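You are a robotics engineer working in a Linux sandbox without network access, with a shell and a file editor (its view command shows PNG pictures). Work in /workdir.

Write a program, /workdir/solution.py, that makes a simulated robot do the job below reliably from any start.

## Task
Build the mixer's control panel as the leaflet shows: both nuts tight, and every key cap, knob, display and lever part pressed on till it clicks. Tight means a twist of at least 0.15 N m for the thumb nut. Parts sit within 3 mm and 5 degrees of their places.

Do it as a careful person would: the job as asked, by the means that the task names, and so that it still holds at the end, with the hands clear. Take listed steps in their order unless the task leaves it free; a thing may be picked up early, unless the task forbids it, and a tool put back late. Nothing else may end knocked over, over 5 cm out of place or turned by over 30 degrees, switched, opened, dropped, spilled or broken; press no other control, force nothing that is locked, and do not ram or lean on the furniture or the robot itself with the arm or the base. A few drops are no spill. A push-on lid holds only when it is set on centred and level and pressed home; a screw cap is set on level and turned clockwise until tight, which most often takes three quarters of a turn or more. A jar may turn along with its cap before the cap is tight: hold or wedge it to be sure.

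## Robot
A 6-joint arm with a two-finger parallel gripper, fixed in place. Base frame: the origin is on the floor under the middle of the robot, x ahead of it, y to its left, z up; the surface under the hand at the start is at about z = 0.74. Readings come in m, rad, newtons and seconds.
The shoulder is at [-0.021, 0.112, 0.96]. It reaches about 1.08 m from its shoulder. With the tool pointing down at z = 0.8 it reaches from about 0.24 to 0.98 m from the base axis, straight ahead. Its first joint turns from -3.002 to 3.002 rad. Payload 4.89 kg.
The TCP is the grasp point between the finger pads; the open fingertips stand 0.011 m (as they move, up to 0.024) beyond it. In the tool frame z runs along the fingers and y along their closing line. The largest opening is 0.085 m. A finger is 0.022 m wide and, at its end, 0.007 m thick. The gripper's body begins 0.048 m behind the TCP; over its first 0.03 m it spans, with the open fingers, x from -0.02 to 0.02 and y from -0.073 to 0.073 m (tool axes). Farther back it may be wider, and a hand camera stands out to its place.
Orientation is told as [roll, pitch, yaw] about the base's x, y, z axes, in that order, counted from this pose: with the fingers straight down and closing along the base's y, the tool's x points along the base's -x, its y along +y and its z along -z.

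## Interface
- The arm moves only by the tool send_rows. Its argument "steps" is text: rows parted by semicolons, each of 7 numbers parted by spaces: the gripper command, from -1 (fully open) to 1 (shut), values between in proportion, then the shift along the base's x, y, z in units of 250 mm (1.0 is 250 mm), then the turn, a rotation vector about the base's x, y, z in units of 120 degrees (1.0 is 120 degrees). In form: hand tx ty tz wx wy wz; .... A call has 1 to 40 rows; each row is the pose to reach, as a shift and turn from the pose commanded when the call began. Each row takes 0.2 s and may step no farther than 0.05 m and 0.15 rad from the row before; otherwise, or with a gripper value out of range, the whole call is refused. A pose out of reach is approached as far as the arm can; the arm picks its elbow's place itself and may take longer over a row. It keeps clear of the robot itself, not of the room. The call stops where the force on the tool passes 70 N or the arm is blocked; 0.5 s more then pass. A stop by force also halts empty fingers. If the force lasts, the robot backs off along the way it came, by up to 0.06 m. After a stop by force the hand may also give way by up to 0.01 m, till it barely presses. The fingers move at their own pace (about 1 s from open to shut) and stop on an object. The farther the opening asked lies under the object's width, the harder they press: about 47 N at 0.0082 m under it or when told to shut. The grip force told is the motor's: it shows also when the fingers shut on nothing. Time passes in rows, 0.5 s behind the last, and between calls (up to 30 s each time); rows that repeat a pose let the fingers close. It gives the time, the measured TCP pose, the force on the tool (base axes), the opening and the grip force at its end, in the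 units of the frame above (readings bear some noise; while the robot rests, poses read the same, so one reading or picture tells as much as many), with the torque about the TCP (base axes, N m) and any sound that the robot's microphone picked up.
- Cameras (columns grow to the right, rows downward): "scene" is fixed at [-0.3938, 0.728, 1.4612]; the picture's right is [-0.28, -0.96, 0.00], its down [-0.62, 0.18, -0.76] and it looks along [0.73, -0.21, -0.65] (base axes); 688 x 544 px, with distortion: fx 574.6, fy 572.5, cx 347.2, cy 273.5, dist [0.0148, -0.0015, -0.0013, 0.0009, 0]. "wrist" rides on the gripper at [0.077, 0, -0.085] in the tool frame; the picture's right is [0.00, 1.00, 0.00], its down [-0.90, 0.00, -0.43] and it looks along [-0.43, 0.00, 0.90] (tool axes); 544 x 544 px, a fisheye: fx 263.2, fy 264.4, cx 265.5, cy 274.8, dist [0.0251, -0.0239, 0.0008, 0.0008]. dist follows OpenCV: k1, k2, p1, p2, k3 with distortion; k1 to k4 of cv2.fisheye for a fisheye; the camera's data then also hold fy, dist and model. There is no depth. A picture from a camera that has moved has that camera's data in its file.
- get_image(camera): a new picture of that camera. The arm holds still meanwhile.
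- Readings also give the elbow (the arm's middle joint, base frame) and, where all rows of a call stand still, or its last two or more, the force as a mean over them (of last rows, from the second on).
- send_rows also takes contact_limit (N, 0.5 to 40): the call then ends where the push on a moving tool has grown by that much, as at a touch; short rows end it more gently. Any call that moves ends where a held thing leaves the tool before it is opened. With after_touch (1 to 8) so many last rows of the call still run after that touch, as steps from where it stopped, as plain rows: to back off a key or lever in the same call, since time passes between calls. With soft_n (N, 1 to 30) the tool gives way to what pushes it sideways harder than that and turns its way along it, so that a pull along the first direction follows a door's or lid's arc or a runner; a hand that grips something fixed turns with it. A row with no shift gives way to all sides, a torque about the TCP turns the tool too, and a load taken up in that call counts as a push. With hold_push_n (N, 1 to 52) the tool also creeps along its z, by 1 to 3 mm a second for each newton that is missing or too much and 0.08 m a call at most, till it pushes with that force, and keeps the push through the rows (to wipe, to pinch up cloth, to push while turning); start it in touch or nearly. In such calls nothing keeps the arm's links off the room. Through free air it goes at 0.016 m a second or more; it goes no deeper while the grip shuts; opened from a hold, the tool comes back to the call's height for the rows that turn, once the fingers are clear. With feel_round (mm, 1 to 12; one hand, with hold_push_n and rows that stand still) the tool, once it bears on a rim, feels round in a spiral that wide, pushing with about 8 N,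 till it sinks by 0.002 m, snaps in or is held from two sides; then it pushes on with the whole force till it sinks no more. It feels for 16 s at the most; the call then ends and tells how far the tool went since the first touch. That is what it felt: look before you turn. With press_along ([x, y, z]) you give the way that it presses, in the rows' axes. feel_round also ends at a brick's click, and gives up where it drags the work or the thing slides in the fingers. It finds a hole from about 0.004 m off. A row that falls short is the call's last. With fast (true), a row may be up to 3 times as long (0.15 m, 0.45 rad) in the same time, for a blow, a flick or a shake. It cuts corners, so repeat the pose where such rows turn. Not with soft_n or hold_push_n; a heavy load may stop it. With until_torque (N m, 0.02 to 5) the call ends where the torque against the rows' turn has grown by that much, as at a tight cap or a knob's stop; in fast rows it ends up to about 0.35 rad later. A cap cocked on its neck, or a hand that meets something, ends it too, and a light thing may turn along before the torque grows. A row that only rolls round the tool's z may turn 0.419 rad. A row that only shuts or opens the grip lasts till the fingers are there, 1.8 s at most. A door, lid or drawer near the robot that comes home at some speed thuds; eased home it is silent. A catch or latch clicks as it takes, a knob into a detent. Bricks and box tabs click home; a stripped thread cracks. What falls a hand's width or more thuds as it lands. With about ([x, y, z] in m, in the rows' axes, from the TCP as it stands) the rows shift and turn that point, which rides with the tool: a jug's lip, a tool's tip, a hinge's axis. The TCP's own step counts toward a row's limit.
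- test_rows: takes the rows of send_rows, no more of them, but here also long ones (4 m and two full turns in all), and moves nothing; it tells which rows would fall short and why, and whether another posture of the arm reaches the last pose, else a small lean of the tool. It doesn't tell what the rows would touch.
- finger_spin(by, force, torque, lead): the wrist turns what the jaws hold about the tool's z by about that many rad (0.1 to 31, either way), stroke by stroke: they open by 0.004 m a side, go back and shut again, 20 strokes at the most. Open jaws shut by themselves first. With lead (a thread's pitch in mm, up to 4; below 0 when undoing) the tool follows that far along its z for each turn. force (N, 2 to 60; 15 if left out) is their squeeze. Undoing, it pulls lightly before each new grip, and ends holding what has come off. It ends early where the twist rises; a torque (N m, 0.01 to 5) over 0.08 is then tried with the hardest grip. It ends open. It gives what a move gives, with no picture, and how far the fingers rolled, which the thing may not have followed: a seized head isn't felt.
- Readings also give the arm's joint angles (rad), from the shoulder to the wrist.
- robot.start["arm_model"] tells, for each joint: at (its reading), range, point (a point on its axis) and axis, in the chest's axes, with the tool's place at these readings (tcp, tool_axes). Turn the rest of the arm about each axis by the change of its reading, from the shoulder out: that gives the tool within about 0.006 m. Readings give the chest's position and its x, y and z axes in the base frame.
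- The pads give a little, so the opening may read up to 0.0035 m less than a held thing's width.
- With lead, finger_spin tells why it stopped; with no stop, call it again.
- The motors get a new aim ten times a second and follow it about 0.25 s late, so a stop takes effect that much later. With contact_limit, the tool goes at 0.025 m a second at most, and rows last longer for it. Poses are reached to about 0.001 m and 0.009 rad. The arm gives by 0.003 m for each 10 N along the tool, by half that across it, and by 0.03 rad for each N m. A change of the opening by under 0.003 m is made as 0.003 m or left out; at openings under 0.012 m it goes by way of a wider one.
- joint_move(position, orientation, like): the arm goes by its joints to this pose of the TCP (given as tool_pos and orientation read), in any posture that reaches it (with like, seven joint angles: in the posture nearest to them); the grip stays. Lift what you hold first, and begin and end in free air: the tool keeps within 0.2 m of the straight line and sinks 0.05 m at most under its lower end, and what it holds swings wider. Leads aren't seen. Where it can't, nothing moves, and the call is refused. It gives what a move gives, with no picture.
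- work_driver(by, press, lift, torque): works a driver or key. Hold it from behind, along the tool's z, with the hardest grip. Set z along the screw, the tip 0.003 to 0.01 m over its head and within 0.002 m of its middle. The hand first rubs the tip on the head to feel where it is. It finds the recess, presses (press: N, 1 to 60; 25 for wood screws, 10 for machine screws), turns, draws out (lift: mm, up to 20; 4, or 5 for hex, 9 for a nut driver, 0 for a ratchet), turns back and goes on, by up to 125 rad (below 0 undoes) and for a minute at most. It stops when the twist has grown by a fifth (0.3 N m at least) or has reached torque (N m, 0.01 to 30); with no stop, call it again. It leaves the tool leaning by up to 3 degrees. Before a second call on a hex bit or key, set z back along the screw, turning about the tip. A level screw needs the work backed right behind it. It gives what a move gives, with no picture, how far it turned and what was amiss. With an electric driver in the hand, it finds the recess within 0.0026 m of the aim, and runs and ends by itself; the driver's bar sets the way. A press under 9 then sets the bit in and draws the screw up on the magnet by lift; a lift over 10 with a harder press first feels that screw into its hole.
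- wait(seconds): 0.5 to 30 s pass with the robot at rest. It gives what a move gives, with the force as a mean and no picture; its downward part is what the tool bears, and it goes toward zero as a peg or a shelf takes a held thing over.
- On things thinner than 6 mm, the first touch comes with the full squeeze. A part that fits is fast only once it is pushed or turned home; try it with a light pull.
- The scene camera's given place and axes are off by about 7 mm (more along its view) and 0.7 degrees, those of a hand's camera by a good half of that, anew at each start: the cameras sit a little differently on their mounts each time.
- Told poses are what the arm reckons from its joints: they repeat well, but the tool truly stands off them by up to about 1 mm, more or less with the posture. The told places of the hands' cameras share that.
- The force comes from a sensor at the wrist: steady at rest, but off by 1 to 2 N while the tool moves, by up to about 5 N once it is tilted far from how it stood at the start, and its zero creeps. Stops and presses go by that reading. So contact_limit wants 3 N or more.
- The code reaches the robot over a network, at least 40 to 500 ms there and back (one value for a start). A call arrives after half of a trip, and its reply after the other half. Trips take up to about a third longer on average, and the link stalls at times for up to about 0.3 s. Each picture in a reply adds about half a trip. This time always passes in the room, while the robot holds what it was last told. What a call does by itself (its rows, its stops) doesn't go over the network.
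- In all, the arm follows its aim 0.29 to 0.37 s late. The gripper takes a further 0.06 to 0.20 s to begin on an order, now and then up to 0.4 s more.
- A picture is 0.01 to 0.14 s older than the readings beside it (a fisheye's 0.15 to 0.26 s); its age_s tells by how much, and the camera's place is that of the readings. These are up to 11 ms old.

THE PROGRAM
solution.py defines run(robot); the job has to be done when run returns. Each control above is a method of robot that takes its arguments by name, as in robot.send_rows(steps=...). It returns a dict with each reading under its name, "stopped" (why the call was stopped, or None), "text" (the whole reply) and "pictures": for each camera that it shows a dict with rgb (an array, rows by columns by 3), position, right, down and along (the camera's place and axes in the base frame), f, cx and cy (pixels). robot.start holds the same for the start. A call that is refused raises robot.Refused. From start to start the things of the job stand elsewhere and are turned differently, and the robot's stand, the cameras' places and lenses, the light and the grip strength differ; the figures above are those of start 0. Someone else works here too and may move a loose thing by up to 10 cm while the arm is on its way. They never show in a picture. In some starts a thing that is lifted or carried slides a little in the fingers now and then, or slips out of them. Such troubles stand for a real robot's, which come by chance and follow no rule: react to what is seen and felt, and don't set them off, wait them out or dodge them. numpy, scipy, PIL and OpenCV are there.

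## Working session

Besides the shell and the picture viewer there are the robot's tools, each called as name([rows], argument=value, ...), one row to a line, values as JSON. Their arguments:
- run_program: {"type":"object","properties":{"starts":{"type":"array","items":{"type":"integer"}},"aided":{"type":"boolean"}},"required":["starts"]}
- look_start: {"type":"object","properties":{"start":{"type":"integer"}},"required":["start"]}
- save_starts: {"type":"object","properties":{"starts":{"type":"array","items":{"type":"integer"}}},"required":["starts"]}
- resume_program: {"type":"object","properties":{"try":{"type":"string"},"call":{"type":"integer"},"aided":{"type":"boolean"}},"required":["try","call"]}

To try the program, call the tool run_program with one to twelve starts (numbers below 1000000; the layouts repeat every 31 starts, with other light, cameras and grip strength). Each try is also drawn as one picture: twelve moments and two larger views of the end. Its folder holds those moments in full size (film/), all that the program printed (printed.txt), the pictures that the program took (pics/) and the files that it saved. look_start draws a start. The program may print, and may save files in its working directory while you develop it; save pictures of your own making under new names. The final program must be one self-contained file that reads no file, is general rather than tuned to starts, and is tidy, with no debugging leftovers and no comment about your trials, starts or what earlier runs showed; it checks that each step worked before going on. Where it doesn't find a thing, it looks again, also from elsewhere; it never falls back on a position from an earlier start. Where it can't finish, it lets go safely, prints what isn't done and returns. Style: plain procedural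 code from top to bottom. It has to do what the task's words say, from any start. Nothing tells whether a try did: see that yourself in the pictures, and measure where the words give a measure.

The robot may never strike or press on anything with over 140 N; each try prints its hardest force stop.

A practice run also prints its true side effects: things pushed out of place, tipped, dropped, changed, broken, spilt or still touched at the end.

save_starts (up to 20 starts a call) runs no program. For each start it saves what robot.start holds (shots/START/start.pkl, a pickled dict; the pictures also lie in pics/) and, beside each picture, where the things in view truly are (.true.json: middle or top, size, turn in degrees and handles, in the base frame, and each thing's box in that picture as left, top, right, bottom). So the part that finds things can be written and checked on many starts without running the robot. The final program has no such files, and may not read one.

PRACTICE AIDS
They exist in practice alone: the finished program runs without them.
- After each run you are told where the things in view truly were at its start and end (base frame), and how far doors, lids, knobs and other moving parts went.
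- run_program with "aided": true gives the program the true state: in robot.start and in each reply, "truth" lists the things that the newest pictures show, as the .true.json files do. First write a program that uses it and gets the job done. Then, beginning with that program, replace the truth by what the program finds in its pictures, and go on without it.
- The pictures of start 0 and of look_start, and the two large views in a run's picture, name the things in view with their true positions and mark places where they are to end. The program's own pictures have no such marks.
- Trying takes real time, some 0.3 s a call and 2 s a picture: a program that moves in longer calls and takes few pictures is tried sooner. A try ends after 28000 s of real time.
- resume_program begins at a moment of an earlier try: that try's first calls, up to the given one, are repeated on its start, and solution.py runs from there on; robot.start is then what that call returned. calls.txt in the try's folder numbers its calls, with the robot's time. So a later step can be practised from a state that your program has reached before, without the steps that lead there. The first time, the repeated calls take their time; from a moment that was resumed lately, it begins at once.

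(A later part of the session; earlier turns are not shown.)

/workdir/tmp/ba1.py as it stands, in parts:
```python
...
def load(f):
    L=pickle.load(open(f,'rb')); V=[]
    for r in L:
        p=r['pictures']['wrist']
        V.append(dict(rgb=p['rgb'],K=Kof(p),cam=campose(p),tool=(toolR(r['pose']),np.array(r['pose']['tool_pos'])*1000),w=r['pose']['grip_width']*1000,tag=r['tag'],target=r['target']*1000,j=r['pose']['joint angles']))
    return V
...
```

View /workdir/tmp/a.png

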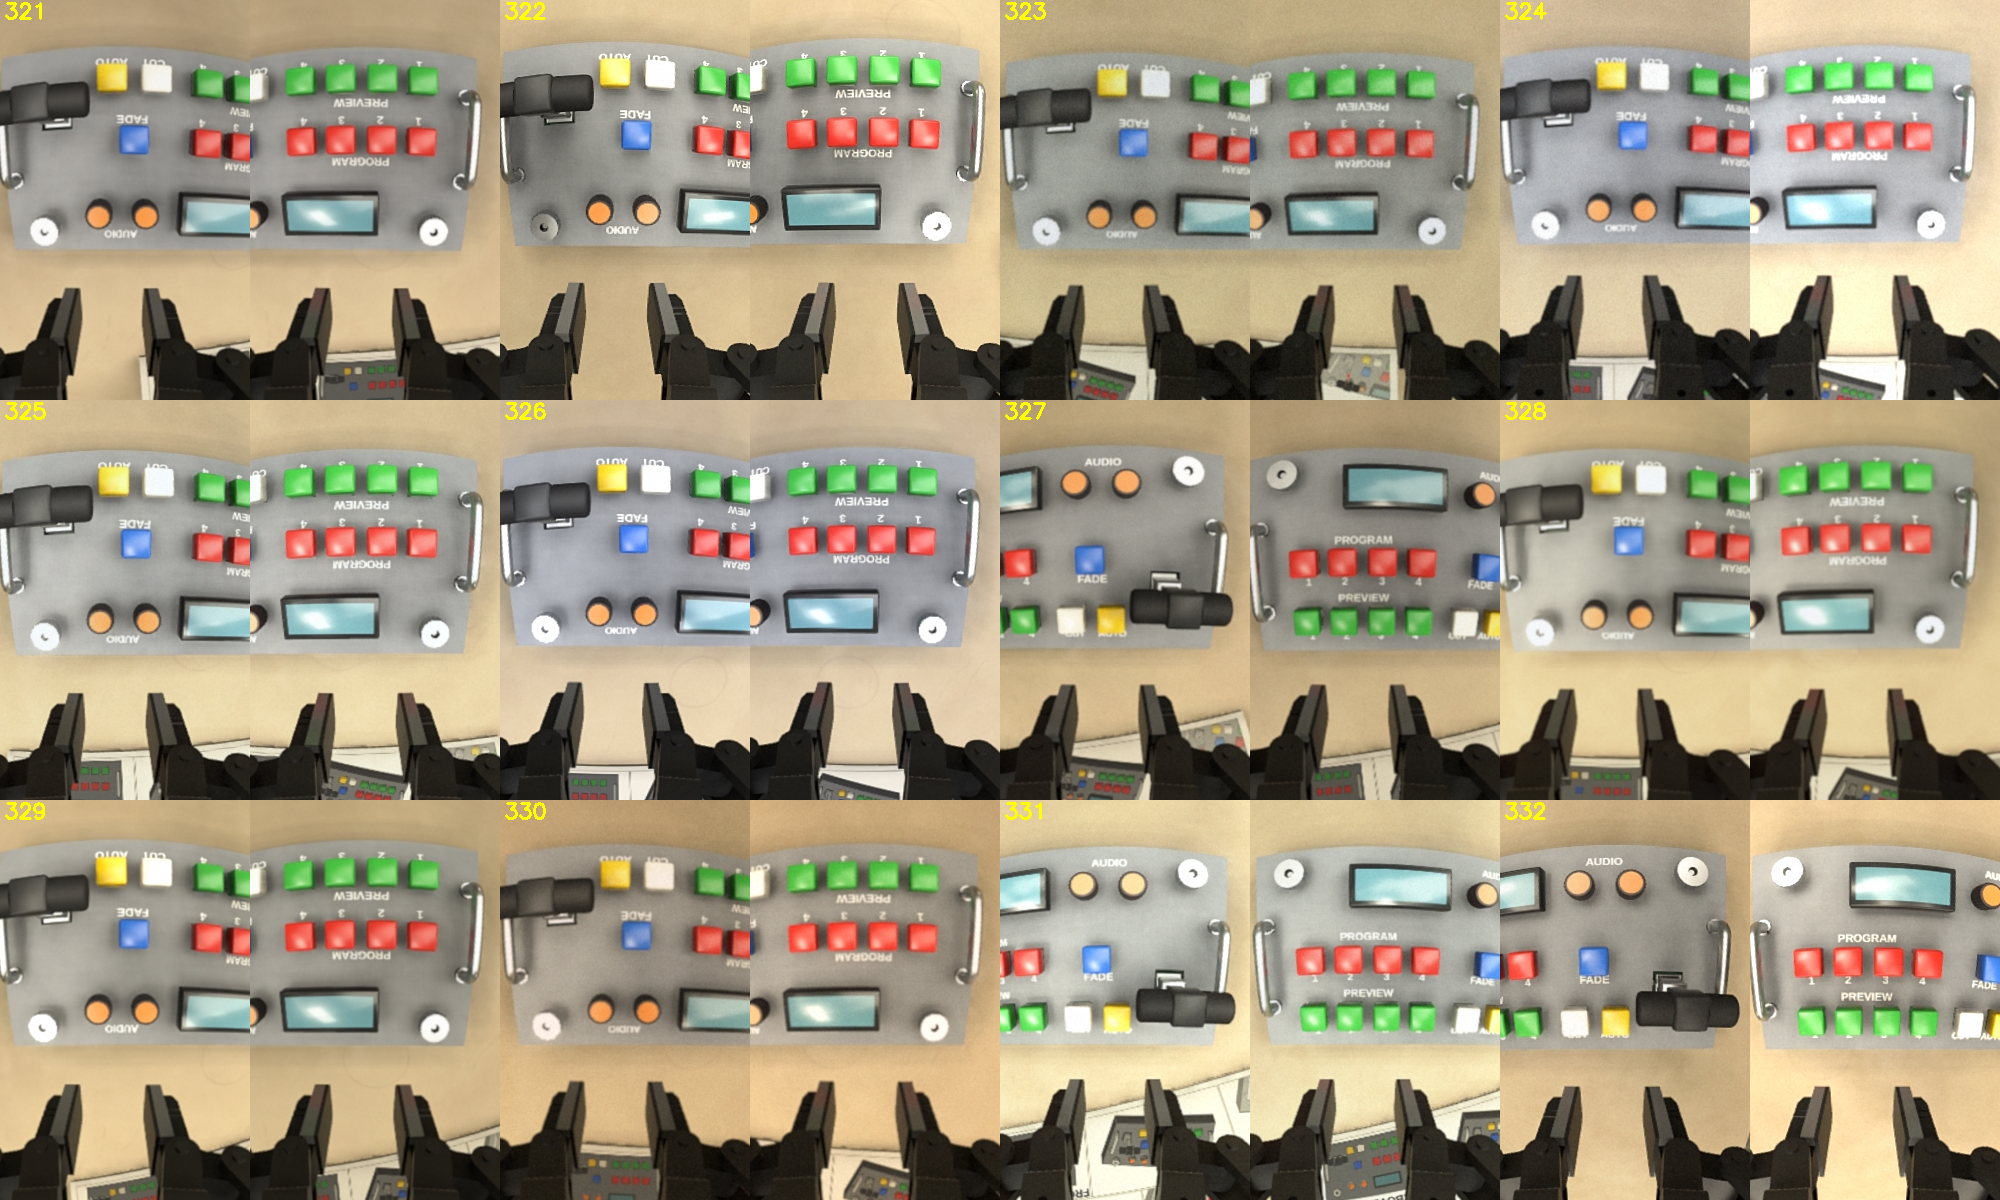

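View /workdir/runs/031_start324/film.png

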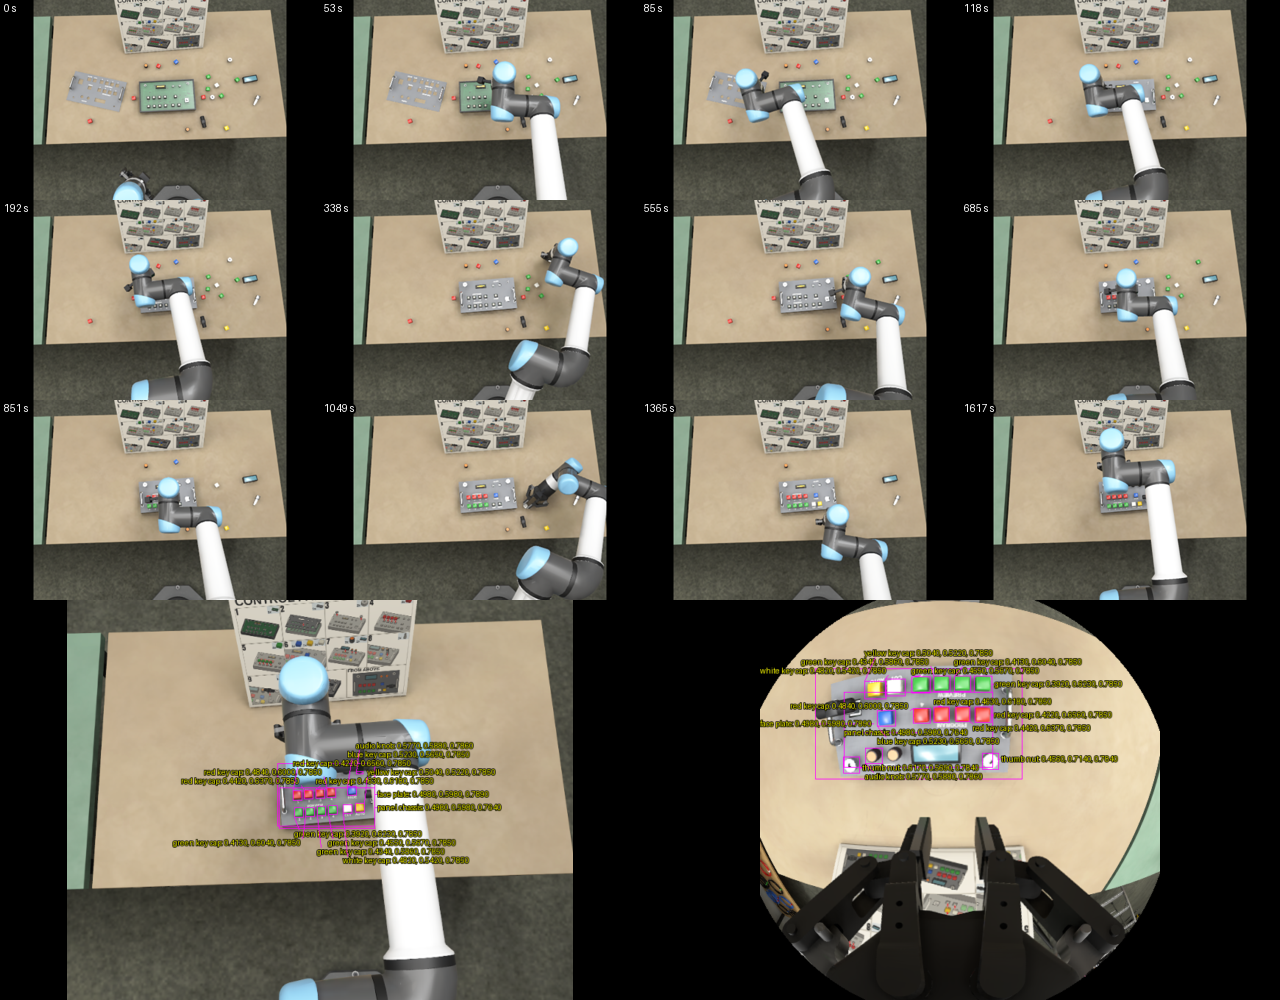

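```bash
cd /workdir && cmp solution.py tmp/final_031.py && echo same && wc -l solution.py && python3 -c "import ast;ast.parse(open('solution.py').read());print('parses')" && grep -nE "open\(|pickle|truth|dbg|imwrite|np\.save|np\.load" solution.py | head; ls -d runs/031* ; for d in runs/031_*; do echo $d $(wc -l < $d/calls.txt) $(ls $d/pics | grep -c png) "printed: $(wc -c < $d/printed.txt)"; done
```

```text
same
1620 solution.py
parses
runs/031_start321
runs/031_start322
runs/031_start323
runs/031_start324
runs/031_start325
runs/031_start326
runs/031_start327
runs/031_start328
runs/031_start329
runs/031_start330
runs/031_start331
runs/031_start332
runs/031_start321 515 139 printed: 0
runs/031_start322 497 128 printed: 0
runs/031_start323 502 139 printed: 0
runs/031_start324 654 177 printed: 0
runs/031_start325 456 121 printed: 0
runs/031_start326 525 151 printed: 0
runs/031_start327 457 119 printed: 0
runs/031_start328 581 155 printed: 0
runs/031_start329 454 121 printed: 0
runs/031_start330 521 144 printed: 0
runs/031_start331 436 118 printed: 0
runs/031_start332 596 167 printed: 0
```

```bash
cd /workdir && d=$(ls -d runs/031_* | head -1); ls $d; head -60 $d/calls.txt; ls $d/pics | head -20; cat $d/pics/$(ls $d/pics | grep json | sed -n 5p)
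```

```text
calls.txt
film
film.png
pics
printed.txt
solution.py
1 4.9 s send_rows
2 5.0 s get_image
3 8.5 s send_rows
4 8.6 s get_image
5 12.0 s send_rows
6 12.1 s get_image
7 15.5 s send_rows
8 15.6 s get_image
9 19.0 s send_rows
10 19.1 s get_image
11 22.5 s send_rows
12 22.6 s get_image
13 26.0 s send_rows
14 26.1 s get_image
15 53.4 s send_rows
16 53.5 s get_image
17 57.1 s send_rows
18 57.2 s get_image
19 61.1 s send_rows
20 61.2 s get_image
21 63.9 s send_rows
22 64.0 s get_image
23 68.9 s send_rows
24 69.0 s get_image
25 74.9 s send_rows
26 75.0 s get_image
27 79.5 s send_rows
28 79.7 s get_image
29 82.1 s send_rows
30 82.2 s get_image
31 88.3 s send_rows
32 91.7 s send_rows
33 91.8 s get_image
34 97.1 s send_rows
35 100.2 s send_rows
36 100.3 s get_image
37 103.7 s send_rows
38 103.8 s get_image
39 107.0 s send_rows
40 107.1 s get_image
41 109.9 s send_rows
42 110.0 s get_image
43 113.3 s send_rows
44 113.4 s get_image
45 116.6 s send_rows
46 116.7 s get_image
47 119.9 s send_rows
48 120.0 s get_image
49 132.2 s send_rows
50 138.4 s send_rows
51 138.5 s get_image
52 143.2 s send_rows
53 143.3 s get_image
54 145.7 s send_rows
55 145.8 s get_image
56 152.1 s send_rows
57 154.8 s send_rows
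58 154.9 s get_image
59 157.8 s send_rows
60 158.9 s send_rows
000_scene.json
000_scene.png
000_wrist.json
000_wrist.png
002_wrist.json
002_wrist.png
005_wrist.json
005_wrist.png
008_wrist.json
008_wrist.png
010_wrist.json
010_wrist.png
013_wrist.json
013_wrist.png
015_wrist.json
015_wrist.png
018_wrist.json
018_wrist.png
021_wrist.json
021_wrist.png
{"position": [0.2025, 0.5248, 1.1559], "right": [-0.9669, 0.255, 0.0041], "down": [0.2318, 0.8724, 0.4304], "along": [0.1062, 0.4171, -0.9026], "f": 263.2, "cx": 265.5, "cy": 274.8, "fy": 264.4, "dist": [0.0251, -0.0239, 0.0008, 0.0008], "model": "fisheye", "age_s": 0.187}
```

```bash
cd /workdir && ls src && cat src/g_job*
```

```text
a_core.py
b_cam.py
c_fit.py
d_spot.py
e_plan.py
f_look.py
g_job.py


# ------------------------------------------------------------------ handling


def back_off(height=50):
    """Takes any push off the hand, then rises."""
    move(raised(job.pose, height), rest=2)


def take(grasp):
    """Shuts the fingers on a thing; tells whether it is as wide as it should be."""
    job.opening = grasp.opening
    travel(raised(grasp.pose, 50))
    go(raised(grasp.pose, 24))
    move(grasp.pose, contact_limit=6, step=5)
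    if np.linalg.norm(job.pose[:3] - grasp.pose[:3]) > 3:
        raise RuntimeError("the fingers don't get round the thing")
    set_opening(0)
    dbg("took", grasp.held.kind, job.pose - grasp.pose, job.width)
    if job.width < 5:
        set_opening(grasp.opening)
        raise RuntimeError("the grasp missed")
    shift, expected = to_local(grasp.pose, job.pose[:3]), grasp.held.width
    job.held, job.hang = grasp.held, 0
    job.held.place, job.held.width = job.held.place - at(shift[0], 0, shift[2]), job.width
    return abs(job.width - expected) < 2.5


def release(spare=10):
    """Takes the push off the held thing and lets go; gives the place where it was left."""
    load = job.reply["wrist_force"][2]
    if load > 6:
        send([raised(job.pose, 0.3 * load)] * 2)
    held, job.held = job.held, None
    set_opening(job.width + spare)
    return compose(job.pose, held.place)


def put_down(hold_is_sure=False):
    """Sets the held part down on the table."""
    held, tried = job.held, []
    job.hang = 0 if hold_is_sure else size_of(held).max() - 8
    while True:
        place, pose = resting_place(tried)
        look(raised(pose, 36 + job.hang))
        if gaps(place[None, :3], obstacles())[0] > size_of(held)[:2].max() / 2 + 15:
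            break
        tried.append(place)
    go(raised(pose, 16 + job.hang), step=CARRYING_STEP)
    move(raised(pose, -8), contact_limit=3, step=1)
    dbg("put down", held.kind, held.lie, place, job.pose - pose)
    release(12)
    job.loose.append(SimpleNamespace(kind=held.kind, lie=held.lie, place=place,
                                     fineness=np.inf, votes={held.kind: 100}, doubts=0))
    back_off()


def put_plate_down():
    """Sets the held face plate down on the table."""
    job.hang = 30
    place = plate_resting_place()
    travel(raised(compose(place, inverse(job.held.place)), 50))
    plate_in_hand()
    pose = compose(place, inverse(job.held.place))
    go(raised(pose, 35), step=CARRYING_STEP)
    move(raised(pose, -5), contact_limit=8, step=1)
    release(20)
    job.plate = place
    back_off()


def pick_up(kind):
    """Takes a part upright from above; one that lies far, tight or tipped over is first set down anew."""
    for _ in range(8):
        thing = find(kind)
        thing.doubts += 1
        boxes = obstacles(thing)
        working = working_grasp(thing, boxes)
        grasp = working or fetching_grasp(thing, boxes)
        if grasp is None:
            job.loose = [other for other in job.loose
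                         if other.fineness == np.inf or not covers(thing, other.place, 40)]
            continue
        as_expected = take(grasp)
        forget(thing)
        go(raised(job.pose, 34), step=CARRYING_STEP)
        if working and as_expected and not thing.lie:
            return
        if as_expected:
            put_down(hold_is_sure=True)
        else:
            job.held.lie = thing.lie
            put_down()
            job.fallen[kind], job.loose[-1].fineness, job.loose[-1].votes = job.pose, 0, {}
    raise RuntimeError("the part can't be taken")


def recover():
    """Gets the hand clear and empty after something has gone wrong."""
    back_off(30 if job.pose[2] < job.table + 130 else 0)
    if not job.held:
        return
    kind = job.held.kind
    where = job.fallen[kind] = compose(job.pose, job.held.place)
    if job.width > 4:
        job.held.width = job.width
        return put_plate_down() if kind == "plate" else put_down()
    job.held, job.opening = None, 30
    if kind == "plate":
        job.plate = fallen_plate(where)
    else:
        for slew in (0, 90):
            look(viewpoint(at(*where[:2], job.table + 45), 200, slew))
    dbg("LOST", kind, where, *["%s%d,%d" % (t.kind, *t.place[:2]) for t in job.loose if apart(t.place, where) < 150])


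def clear_panel(kind):
    """Takes a part that has fallen on the panel, or sits askew on it, back to the table."""
    points = newcomer(panel_views())
    if points is not None:
        job.fallen[kind] = job.pose
        take(rescuing_grasp(kind, points))
        if not move(raised(job.pose, 25), contact_limit=12, step=5):
            release()
            raise RuntimeError("a part is stuck on the panel")
        put_down()
        job.loose[-1].fineness = 0


# ------------------------------------------------------------------ the steps

# The shifts with which the face plate is tried, one after the other, till its holes take the studs.
NUDGES = [at(), at(), at(y=0.8), at(y=-0.8), at(0.8), at(-0.8), at(yaw=0.4), at(yaw=-0.4),
          *(at(x, y) for x in (-1.1, 1.1) for y in (-1.1, 1.1))]


def plate_in_hand():
    """Measures how the face plate hangs in the fingers."""
    view, pinched = shoot(), at(*inverse(job.held.place)[:2], 15)
    solids = moved(SHAPES["plate"], inverse(pinched))
    usual = compose(compose(view.pose, job.held.place), pinched)
    best = 0.5, usual
    slid = [at(0, 0, 0, *angles) for angles in product(range(-8, 9, 2), range(-6, 7, 2), range(-27, 28, 3))]
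    for swings in ([at()], slid):
        if best[0] < 0.85:
            place = scan([view], solids, [compose(usual, swing) for swing in swings], (0, 5))
            for _ in range(2):
                place = fit([view], solids, place, at(1, 3, 3, 1.5, 2, 4), (6, 4, 2.5, 1.5))
            best = max(best, (support([view], solids, place), place), key=lambda entry: entry[0])
    job.held.place = compose(inverse(view.pose), compose(best[1], inverse(pinched)))
    dbg("plate in hand", job.held.place, best[0])


def check_plate_hold():
    """Measures the hold on the face plate and refuses one that has given way; each new try allows a little more."""
    plate_in_hand()
    if np.abs(compose(job.held.hold, job.held.place)[3:]).max() > 6 + job.troubles:
        raise RuntimeError("the face plate sags in the fingers")


def over_chassis(height, shift=at()):
    """The hand's pose that holds the face plate at a height over the chassis's rim."""
    return compose(compose(raised(job.panel, RIM + height), shift), inverse(job.held.place))


def is_seated(plate):
    """Whether the face plate is down on the rim at both studs."""
    misses = to_local(job.panel, to_base(plate, [[*stud, 0] for stud in STUDS])) - [[*stud, RIM] for stud in STUDS]
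    return np.abs(misses).max() < 3.5


def lower_plate(nudge):
    """Lowers the face plate over the studs, and lifts it again if it catches on one."""
    if job.pose[2] < over_chassis(17)[2]:
        go(raised(job.pose, over_chassis(23)[2] - job.pose[2]), rest=2, step=5)
        check_plate_hold()
    settle(over_chassis(19, nudge), 0.2)
    move(over_chassis(-2, nudge), contact_limit=5, step=1)
    dbg("lowered", job.pose - over_chassis(0), job.reply["wrist_force"], job.reply["moment"])
    plate_in_hand()
    dbg("plate on chassis", compose(inverse(job.panel), compose(job.pose, job.held.place)))
    return is_seated(compose(job.pose, job.held.place))


def pick_up_plate():
    """Takes the face plate; where it can't go straight to the chassis, it is first laid where it can."""
    if job.plate is None:
        survey()
    spread = at(4, 4, 3, 2, 2, 2) if "plate" in job.fallen else at(4, 4, 0, 2)
    job.plate = follow([look(viewpoint(raised(job.plate, 35), 200))], SHAPES["plate"], job.plate, spread)
    if job.plate_home is None:
        job.plate_home = job.plate
    working = job.plate[2] < job.table + 6 and plate_grasp(job.plate)
    grasp = working or plate_grasp(job.plate, to_chassis=False)
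    if grasp is None:
        raise RuntimeError("the face plate's handles are out of reach")
    job.opening, hold = grasp.opening, grasp.held.hold
    if working:
        places = compose(raised(job.panel, RIM + 80), grasp.shift), raised(job.panel, RIM + 45)
        job.panel = follow([look(compose(place, hold)) for place in places], SHAPES["chassis"], job.panel)
    job.plate = follow([look(raised(compose(job.plate, hold), 50))], SHAPES["plate"], job.plate, spread)
    grasp.pose = compose(job.plate, hold)
    if not take(grasp):
        release(20)
        raise RuntimeError("the fingers haven't caught the handle")
    job.plate = None
    go(raised(job.pose, 60), rest=2, step=20)
    check_plate_hold()
    if not working:
        raise RuntimeError("the face plate has to be taken anew")
    return grasp


def fit_plate():
    """Lays the face plate over the studs and checks that it lies on the rim."""
    grasp = pick_up_plate()
    job.hang = 20
    travel(over_chassis(45, grasp.shift))
    job.hang = 0
    check_plate_hold()
    panel = follow([shoot()], SHAPES["chassis"], job.panel)
    if np.abs(compose(inverse(job.panel), panel)).max() > 2:
        job.panel = panel
    go(over_chassis(45), over_chassis(24), rest=2, step=20)
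    check_plate_hold()
    if not any(lower_plate(nudge) for nudge in NUDGES):
        raise RuntimeError("the face plate doesn't go over the studs")
    job.plate = release(20)
    back_off()
    view = look(viewpoint(raised(job.panel, 60), 170))
    job.plate = fit([view], SHAPES["plate"], job.plate, at(3, 3, 4, 1, 3, 3), (6, 4, 2.5, 1.5))
    dbg("plate lies", compose(inverse(job.panel), job.plate), support([view], SHAPES["plate"], job.plate))
    if not is_seated(job.plate) or support([view], SHAPES["plate"], job.plate) < 0.6:
        job.fallen["plate"] = job.plate
        raise RuntimeError("the face plate doesn't lie on the chassis's rim")
    job.plate, job.plate_on = None, True
    job.reference = SimpleNamespace(views=panel_views(), panel=job.panel)


def seating_pose(seat):
    """The hand's pose that has the held part in a seat."""
    return compose(compose(job.panel, seat), inverse(job.held.place))


def ease_of(pose):
    """How well the arm can come down to a pose on the panel: with room, and with its wrist little turned."""
    room = min(clearance(raised(pose, up), hand_balls(job.width), obstacles(), 0) for up in (40, 60))
    return min(room, 0) - abs(wrap(pose[3] - bearing(pose) + 10)) / 100


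def line_up(seat, top):
    """Brings the held part just over its post; gives the hand's pose with the part seated."""
    above = top - seat[2]
    seat = max((seat, seat + at(yaw=180)), key=lambda seat: ease_of(seating_pose(seat)))
    high = glance(raised(seating_pose(seat), above + 30))
    job.panel = follow([high], panel_solids(), job.panel)
    go(raised(seating_pose(seat), above + 12), rest=2)
    low = shoot()
    job.panel = follow([high, low], panel_solids(), job.panel)
    if has_slid([high, SimpleNamespace(**{**vars(high), "image": low.image})]):
        raise RuntimeError("the part has slid in the fingers")
    return seating_pose(seat)


def has_slid(views):
    """Whether pictures with different backgrounds clearly show the held part away from where it was gripped."""
    solids, usual = SHAPES[job.held.kind], compose(views[0].pose, job.held.place)
    places = [fit(views, solids, scan(views, solids, [usual], (span, 0), 0.5), at(0.5), (2, 1.5)) for span in (1, 9)]
    near, far = (support(views, solids, place) for place in places)
    dbg("in hand", [round(compose(inverse(usual), p)[0], 1) for p in places], near, far, job.width)
    return near < 0.25 or (apart(places[1], usual) > 2.5 and far > near + 0.25)


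def set_on(pose, above):
    """Lowers the held part till it bears, and feels for the way on if it stands on top of its post."""
    job.sounds = ""
    move(raised(pose, -2), contact_limit=3, step=1)
    dbg("touch", job.pose - pose, job.reply["wrist_force"], job.sounds.split())
    if job.pose[2] - pose[2] > 0.6 * above:
        send([job.pose] * 5, hold_push_n=10, feel_round=3)
        dbg("felt", job.pose - pose, job.reply["wrist_force"], job.sounds.split(), job.reply["stopped"])
    if job.pose[2] - pose[2] > above - 1.5 and not clicked():
        raise RuntimeError("the part doesn't go onto its post")


def clicked():
    """Whether the part has been heard to snap on, and not to come off since."""
    return job.sounds.rfind("snap") > job.sounds.rfind("pop")


def push(forces):
    """Pushes with one force after the other till the part clicks."""
    for force in forces:
        if not clicked():
            send([job.pose] * 8, hold_push_n=force)
            dbg("push", force, job.pose, job.reply["wrist_force"], job.sounds.split())


def press_home(kind, seat):
    """Pushes the part on till it clicks: in the grip, and then from above with shut fingertips."""
    push((16, 24, 31))
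    release()
    if not clicked():
        back_off(40)
        job.opening = 0
        top = hand_at(to_base(job.panel, seat[:3] + [0, 0, extent(SHAPES[kind])[1][2]]), job.pose[3], 0, 0)
        go(raised(top, 40), raised(top, 12), rest=5)
        move(raised(top, -2), contact_limit=4, step=1)
        push((30, 40, 50))


def screw_home():
    """Spins the nut down; tells whether it came tight."""
    job.held = None
    for _ in range(7):
        note(job.robot.finger_spin(by=12, force=15, torque=0.22, lead=1.0))
        dbg("spin", job.pose, job.reply["stopped"], job.reply.get("fingers rolled"), job.reply["moment"], job.sounds.split())
        job.opening = job.width
        if "rose to the torque" in job.reply["text"]:
            return True
        if job.width < 15:  # the nut has dropped off its stud
            break
    return False


def sits_in_place(views, kind, seat):
    """Whether the pictures show a part in its seat."""
    place = fit(views, SHAPES[kind], compose(job.panel, seat), at(1, 1, 4, 3), (4, 3, 2))
    miss = compose(inverse(compose(job.panel, seat)), place)
    dbg("SEATED", kind, miss[:4], support(views, SHAPES[kind], place), job.sounds.split())
    return support(views, SHAPES[kind], place) > 0.5 and (np.abs(miss[:3]) < [3, 3, 4.5]).all()


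def fit_part(kind, seat, top):
    """Fetches a part, makes it fast on its post and checks that it sits there."""
    if 0 < job.troubles < 6:
        clear_panel(kind)
    pick_up(kind)
    set_on(line_up(seat, top), top - seat[2])
    tight = kind == "nut" and screw_home()
    if kind != "nut":
        press_home(kind, seat)
    back_off(25 + max(extent(SHAPES[kind])[1][2], 15))
    if not tight and not clicked():
        raise RuntimeError("the part isn't fast")
    views = panel_views()
    if not sits_in_place(views, kind, seat):
        raise RuntimeError("the part isn't in its place")
    job.fitted.append((kind, seat))
    job.reference = SimpleNamespace(views=views, panel=job.panel)


def attempt(step, *details):
    """Does a step, and begins it anew from an empty hand where it goes wrong."""
    for troubles in range(9):
        job.troubles = troubles
        try:
            if troubles:
                recover()
            return step(*details)
        except (RuntimeError, job.robot.Refused) as trouble:
            dbg("TROUBLE", trouble)
            reason = trouble
    raise LookupError(reason)


def give_up(reason):
    """Lets go of what the hand holds where it is safe, and says what isn't done."""
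    try:
        recover()
    except (RuntimeError, LookupError, job.robot.Refused):
        if job.held:
            move(raised(job.pose, job.table - job.pose[2]), contact_limit=5, step=5)
            release()
    left = ["face plate"] * (not job.plate_on) + [kind for kind, _, _ in STEPS[len(job.fitted):]]
    print("Stopped because %s. Not fitted: %s." % (reason, ", ".join(left)))


def run(robot):
    """Learns the camera's mount, lays the face plate on, and then fits the parts one by one."""
    job.robot, job.sounds, job.opening, job.table = robot, "", 30, 740.0
    job.shoulder = 1000 * (np.array(robot.start["arm_model"]["point"][0]) + robot.start["chest position"])
    job.mount, job.mount_doubt = at(), at(4, 4, 4, 0.5, 0.5, 0.5)
    job.held, job.leaflet, job.plate_home, job.plate_on = None, None, None, False
    job.fitted, job.loose, job.fallen = [], [], {}
    job.spots = np.array([polar(radius, angle, job.table + 20)[:3]
                          for radius in range(480, 861, 20) for angle in range(8, 88, 2)])
    job.room = np.zeros(len(job.spots))  # how much bare table has been seen round each of these spots
    note(robot.start)
    try:
        attempt(calibrate)
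        attempt(fit_plate)
        for step in STEPS:
            attempt(fit_part, *step)
    except LookupError as reason:
        give_up(reason)
    back_off(80)
```

```bash
cd /workdir && for f in viewpoint panel_views look glance find fallen_plate shoot; do python3 - "$f" <<'E'
import ast,sys
s=open('solution.py').read()
for n in ast.parse(s).body:
    if isinstance(n,ast.FunctionDef) and n.name==sys.argv[1]: print(ast.get_source_segment(s,n),'\n')
E
done; grep -n "^STEPS" -A8 solution.py; grep -c . runs/030_*/printed.txt | head -12; grep -H -E "TROUBLE|LOST" runs/030_*/printed.txt | cut -c1-150
```

```text
def viewpoint(target, height=170, slew=0, ignored=None, stand_off=50):
    """A pose from which the camera has a close and open view of a point, if there is one."""
    balls, boxes = np.vstack([hand_balls(job.opening), load_balls()]), obstacles(ignored)
    choices = product(np.add(height, (0, 50, 120)), np.add(stand_off, (0, 50, 100, 160, 230)),
                      (0, 15, 30), range(-120, 121, 30))
    for up, back, lean, swing in sorted(choices, key=lambda c: c[0] + 2 * c[1] + c[2] + abs(c[3]) / 2):
        pose = at(yaw=bearing(target) + slew + swing, pitch=lean)
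        eye = target[:3] + frame(at(yaw=pose[3])) @ [-back, 0, up]
        pose[:3] = eye - frame(pose) @ DOWN @ CAMERA_AT
        sight = np.linspace(target[:3] + [0, 0, 12], eye, 25)[2:]
        if np.degrees(np.arctan2(back, up)) < lean + 24 and clearance(pose, balls, boxes, 30) > 10 \
                and gaps(sight, boxes).min() > 5:
            return pose
    return None 

def panel_views():
    """Two pictures of the whole panel from above, taken from the same two places each time."""
    yaw = min((-90, 90), key=lambda yaw: abs(wrap(job.panel[3] + yaw - bearing(job.panel) + 10)))
    job.opening, views = 30, []
    for x in sorted((-55, 55), key=lambda x: apart(to_base(job.panel, [x, 0, 0]), job.pose)):
        pose = compose(compose(job.panel, at(x, 0, RIM + 205, yaw)), at(-10, 0, 0) - at(*DOWN @ CAMERA_AT))
        views.append((x, glance(pose)))
    views = [view for _, view in sorted(views, key=lambda entry: entry[0])]
    job.panel = follow(views, panel_solids(), job.panel)
    return views 

def look(pose):
    """Takes a picture from a pose and notes the loose parts in it."""
    view = glance(pose)
    take_stock(view)
    return view 

def glance(pose):
    """Takes a picture from a pose."""
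    if pose is None:
        raise RuntimeError("a place can't be looked at")
    travel(pose)
    return shoot() 

def find(kind):
    """A loose part of this kind, looked at closely; searches anew if none is known."""
    near = job.fallen.get(kind, job.shoulder)
    for search_anew in (survey, look_round_panel, survey, None):
        for _ in range(20):
            wanted = [thing for thing in job.loose if thing.kind == kind and thing.doubts < 3]
            unsure = [thing for thing in job.loose if thing.fineness < np.inf and not thing.doubts
                      and (thing.kind not in HUES or mistakable(kind, thing.kind))]
            if not wanted and not unsure:
                break
            thing = min(wanted or unsure, key=lambda thing: 1000 * thing.doubts + apart(thing.place, near))
            if examine(thing, kind) and thing.kind == kind:
                return thing
        if search_anew:
            job.fallen[kind] = near
            search_anew()
    raise LookupError("no %s part can be found" % kind) 

def fallen_plate(near):
    """Finds the face plate after a fall, which may have left it aslant on other things; None if it isn't there."""
    views = [glance(viewpoint(at(*near[:2], job.table + 90), 200, slew)) for slew in (-60, 60)]
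    found = []
    for height in range(0, 61, 12):
        place = sweep(views, SHAPES["plate"], at(*near[:2], job.table + height), 150, np.arange(0, 360, 3.0))[0]
        for reaches in ((9, 7, 5), (6, 4, 2.5, 2)):
            place = fit(views, SHAPES["plate"], place, at(9, 9, 9, 3, 4, 4), reaches)
        found.append((support(views, SHAPES["plate"], place), place))
    share, place = max(found, key=lambda entry: entry[0])
    return place if share > 0.6 else None 

def shoot():
    """A view: a new picture with its lens, the hand's pose and the pixels that show the room."""
    picture = job.robot.get_image(camera="wrist")["pictures"]["wrist"]
    lens = np.array([picture["f"], picture["fy"], picture["cx"], picture["cy"], *picture["dist"]])
    told = np.stack([picture["right"], picture["down"], picture["along"]], 1) @ CAMERA_AXES.T
    axes = Rotation.from_matrix([told, frame(job.pose) @ DOWN]).mean().as_matrix()
    image = picture["rgb"].astype(np.float32)
    return SimpleNamespace(image=image, lens=lens, axes=axes, pose=job.pose.copy(),
                           clear=clear_pixels(lens, image.shape[:2], job.width)) 

118:STEPS = [("nut", at(x, y, 36), 48) for x, y in STUDS]
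119:STEPS += [(colour, at(x, y, 37), 42.8) for colour, x, y in KEYS]
120:STEPS += [("knob", at(x, y, 36.6), 46.5) for x, y in SHAFTS]
121:STEPS += [("display", at(*HEADER, 36), 44), ("stem", at(*LEVER, 38), 49), ("grip", at(*LEVER, 83), 90)]
122-
123-POSTS = {(x, y): [solid(x, y, 27, 37.6, 15, 15, "outline", -1), solid(x, y, 37.6, 42.8, 9.2, 9.2, "top", 1)]
124-         for _, x, y in KEYS}
125-POSTS |= {p: [solid(*p, 27, 34, 12, None, "top", 1), solid(*p, 34, 48, 5.2, None, "outline")] for p in STUDS}
126-POSTS |= {p: [solid(*p, 27, 36, 10.3, None, "top", 1), solid(*p, 36, 46.5, 4.8, None, "outline")] for p in SHAFTS}
127-POSTS[HEADER] = [solid(*HEADER, 27, 37.5, 52, 16, "outline", -1), solid(*HEADER, 37.5, 44, 38, 6, "top", 1)]
128-POSTS[LEVER] = [solid(*LEVER, 27, 38, 20, 26, "top"), solid(*LEVER, 38, 49, 8, 8, "top")]
129-
runs/030_start309/printed.txt:1
runs/030_start310/printed.txt:1
runs/030_start311/printed.txt:1
runs/030_start312/printed.txt:1
runs/030_start313/printed.txt:1
runs/030_start314/printed.txt:1
runs/030_start315/printed.txt:1
runs/030_start316/printed.txt:1
runs/030_start317/printed.txt:1
runs/030_start318/printed.txt:1
runs/030_start319/printed.txt:1
runs/030_start320/printed.txt:1
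```

```bash
cd /workdir && ls runs/030_start309; cat runs/030_start309/printed.txt | cut -c1-300; cat dev/rec.py; f=$(ls runs/030_start309/*.txt runs/030_start309/*.log 2>/dev/null); grep -H -E "TROUBLE|LOST" runs/030_*/log* 2>/dev/null | cut -c1-170
```

```text
calls.txt
dbg.txt
film
film.png
log.pkl
pics
printed.txt
solution.py
calls 506 real s 2034 in calls 1892


# ---- development only: records every call
import pickle as _pk, time as _tm
_run = run
class _Rec:
    def __init__(s, robot):
        s.r = robot; s.start = robot.start; s.Refused = robot.Refused; s.log = [('start', {}, s.strip(robot.start))]
    def strip(s, r):
        r = dict(r)
        if r.get('pictures'):
            r['pictures'] = {k: {**v, 'rgb': cv2.imencode('.png', v['rgb'])[1]} for k, v in r['pictures'].items()}
        return r
    def __getattr__(s, name):
        def f(**kw):
            t = _tm.time(); r = getattr(s.r, name)(**kw); s.log.append((name, kw, {**s.strip(r), 'real': _tm.time() - t})); return r
        return f
_LINES = []
def dbg(*a):
    _LINES.append('[%d] ' % (len(job.robot.log) - 1) + ' '.join(str(np.round(x, 2).tolist()) if isinstance(x, (np.ndarray, float, np.floating)) else str(x) for x in a))
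def run(robot):
    rec = _Rec(robot); t = _tm.time()
    try:
        _run(rec)
    finally:
        _pk.dump(rec.log, open('log.pkl', 'wb')); open('dbg.txt', 'w').write('\n'.join(_LINES) + '\n')
        print('calls', len(rec.log), 'real s', int(_tm.time() - t), 'in calls', int(sum(e[2].get('real', 0) for e in rec.log)))
```

```bash
cd /workdir && grep -H -E "TROUBLE|LOST" runs/030_*/dbg.txt | cut -c1-170
cat > dev/count.py <<'E'
import sys, glob, json, numpy as np
for d in sorted(glob.glob(sys.argv[1])):
    fs = sorted(glob.glob(d + '/pics/*_wrist.json'))
    js = [json.load(open(f)) for f in fs]
    P = np.array([j['position'] for j in js]) * 1000
    A = np.array([j['along'] for j in js]); R = np.array([j['right'] for j in js])
    # panel views: the last two pictures; count their repeats
    last = P[-2:]
    isp = np.array([min(np.linalg.norm(p - last, axis=1)) < 12 for p in P])
    pairs = [i for i in range(len(P) - 1) if isp[i] and isp[i + 1] and np.linalg.norm(P[i] - P[i + 1]) > 80]
    k = []; 
    for i in pairs:
        if not k or i > k[-1] + 1: k.append(i)
    spins = sum('finger_spin' in l for l in open(d + '/calls.txt'))
    print(d, 'panel pairs', len(k), 'spins', spins, 'first', fs[k[0]][-14:-11], 'gaps', [b - a - 2 for a, b in zip(k, k[1:])])
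E
python3 dev/count.py 'runs/030_*'; python3 dev/count.py 'runs/031_*'
```

```text
runs/030_start309/dbg.txt:[225] TROUBLE a move fell short: stopped in row 14: the held thing left the tool; the commanded pose is now the measured one
runs/030_start309/dbg.txt:[230] LOST green [654.77, 362.21, 852.74, -34.78, 0.23, 0.11] grip754,426 white522,402 stem573,282 green687,328
runs/030_start309/dbg.txt:[445] TROUBLE the grip has changed
runs/030_start310/dbg.txt:[210] TROUBLE the grasp missed
runs/030_start312/dbg.txt:[37] TROUBLE a move fell short: stopped in row 5: the held thing left the tool; the commanded pose is now the measured one
runs/030_start312/dbg.txt:[42] LOST plate [392.3, 919.27, 829.01, -41.41, -0.11, 0.23]
runs/030_start312/dbg.txt:[183] TROUBLE a move fell short: stopped in row 9: the held thing left the tool; the commanded pose is now the measured one
runs/030_start312/dbg.txt:[188] LOST red [257.21, 725.37, 853.08, 58.04, 0.17, 0.4] knob179,641 red208,743
runs/030_start312/dbg.txt:[245] TROUBLE the grasp missed
runs/030_start312/dbg.txt:[455] TROUBLE a move fell short: stopped in row 14: the held thing left the tool; the commanded pose is now the measured one
runs/030_start312/dbg.txt:[460] LOST stem [620.36, 349.66, 804.92, -178.31, -0.39, -0.08] grip686,258 stem579,382
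runs/030_start313/dbg.txt:[81] TROUBLE the part isn't fast
runs/030_start314/dbg.txt:[344] TROUBLE the grasp missed
runs/030_start317/dbg.txt:[46] TROUBLE the chassis or the face plate has been moved
runs/030_start317/dbg.txt:[149] TROUBLE a move fell short: stopped in row 8: the held thing left the tool; the commanded pose is now the measured one
runs/030_start317/dbg.txt:[154] LOST red [349.46, 551.88, 854.0, 47.61, 0.11, -0.11] red276,540
runs/030_start317/dbg.txt:[466] TROUBLE a move fell short: stopped in row 6: the held thing left the tool; the commanded pose is now the measured one
runs/030_start317/dbg.txt:[471] LOST display [771.96, 464.41, 811.9, 77.41, -0.23, -0.17] grip671,511 display829,436
runs/030_start320/dbg.txt:[188] TROUBLE the grasp missed
runs/030_start309 panel pairs 21 spins 8 first 068 gaps [3, 3, 3, 3, 3, 3, 3, 3, 3, 7, 7, 3, 3, 3, 3, 3, 5, 4, 7, 3]
runs/030_start310 panel pairs 20 spins 8 first 072 gaps [3, 3, 3, 3, 3, 3, 3, 1, 3, 3, 5, 3, 3, 3, 3, 3, 3, 7, 3]
runs/030_start311 panel pairs 19 spins 8 first 074 gaps [3, 3, 3, 3, 3, 3, 3, 3, 3, 5, 3, 3, 3, 3, 3, 3, 5, 3]
runs/030_start312 panel pairs 22 spins 8 first 091 gaps [3, 3, 3, 3, 3, 3, 7, 3, 1, 3, 3, 3, 3, 3, 3, 3, 3, 5, 3, 19, 3]
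runs/030_start313 panel pairs 20 spins 15 first 072 gaps [4, 8, 19, 3, 3, 3, 3, 3, 3, 5, 5, 3, 5, 3, 3, 3, 3, 5, 3]
runs/030_start314 panel pairs 20 spins 8 first 071 gaps [3, 3, 3, 3, 3, 3, 3, 3, 3, 3, 3, 3, 3, 3, 1, 4, 3, 7, 3]
runs/030_start315 panel pairs 19 spins 8 first 069 gaps [3, 3, 3, 3, 3, 3, 3, 3, 3, 3, 3, 3, 3, 3, 3, 3, 5, 3]
runs/030_start316 panel pairs 19 spins 8 first 069 gaps [3, 3, 3, 3, 3, 3, 3, 3, 3, 3, 3, 3, 3, 3, 3, 3, 10, 3]
runs/030_start317 panel pairs 21 spins 8 first 093 gaps [4, 3, 3, 3, 13, 7, 7, 3, 3, 3, 3, 3, 5, 3, 3, 3, 3, 7, 5, 3]
runs/030_start318 panel pairs 19 spins 8 first 072 gaps [3, 3, 3, 3, 3, 3, 3, 3, 3, 3, 3, 3, 3, 3, 3, 3, 7, 3]
runs/030_start319 panel pairs 19 spins 8 first 068 gaps [3, 3, 3, 3, 3, 3, 3, 3, 3, 5, 3, 3, 3, 3, 3, 3, 7, 3]
runs/030_start320 panel pairs 20 spins 8 first 071 gaps [3, 3, 3, 3, 3, 3, 1, 3, 3, 3, 3, 5, 3, 3, 3, 3, 3, 5, 3]
runs/031_start321 panel pairs 19 spins 8 first 102 gaps [3, 3, 3, 3, 3, 3, 3, 3, 5, 9, 3, 3, 5, 3, 3, 3, 5, 3]
runs/031_start322 panel pairs 19 spins 8 first 071 gaps [3, 5, 3, 3, 3, 3, 3, 3, 3, 5, 3, 3, 6, 3, 5, 3, 5, 3]
runs/031_start323 panel pairs 20 spins 8 first 065 gaps [3, 3, 3, 3, 3, 13, 7, 3, 3, 3, 3, 3, 3, 3, 3, 3, 3, 7, 3]
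runs/031_start324 panel pairs 22 spins 8 first 067 gaps [3, 5, 3, 3, 3, 3, 3, 3, 3, 5, 5, 3, 7, 19, 19, 3, 3, 5, 3, 5, 3]
runs/031_start325 panel pairs 19 spins 8 first 072 gaps [3, 3, 3, 3, 3, 3, 3, 3, 3, 3, 3, 3, 3, 3, 3, 3, 7, 3]
runs/031_start326 panel pairs 20 spins 8 first 117 gaps [3, 3, 3, 3, 3, 7, 7, 3, 3, 3, 3, 3, 3, 3, 3, 3, 3, 5, 5]
runs/031_start327 panel pairs 19 spins 8 first 072 gaps [3, 3, 3, 3, 3, 3, 3, 3, 3, 5, 3, 3, 3, 3, 3, 3, 5, 3]
runs/031_start328 panel pairs 21 spins 8 first 069 gaps [3, 3, 3, 3, 3, 5, 19, 3, 3, 3, 5, 3, 3, 4, 7, 3, 3, 3, 7, 3]
runs/031_start329 panel pairs 19 spins 8 first 071 gaps [3, 3, 3, 3, 3, 3, 3, 3, 3, 3, 3, 3, 5, 3, 3, 3, 5, 3]
runs/031_start330 panel pairs 19 spins 8 first 097 gaps [3, 3, 3, 3, 3, 3, 3, 3, 5, 5, 3, 3, 3, 3, 3, 3, 15, 3]
runs/031_start331 panel pairs 19 spins 8 first 070 gaps [3, 3, 3, 3, 3, 3, 3, 3, 3, 3, 3, 3, 3, 3, 3, 3, 5, 3]
runs/031_start332 panel pairs 23 spins 8 first 072 gaps [4, 3, 3, 3, 3, 4, 5, 8, 3, 3, 3, 5, 3, 3, 3, 4, 13, 7, 3, 4, 7, 3]
```

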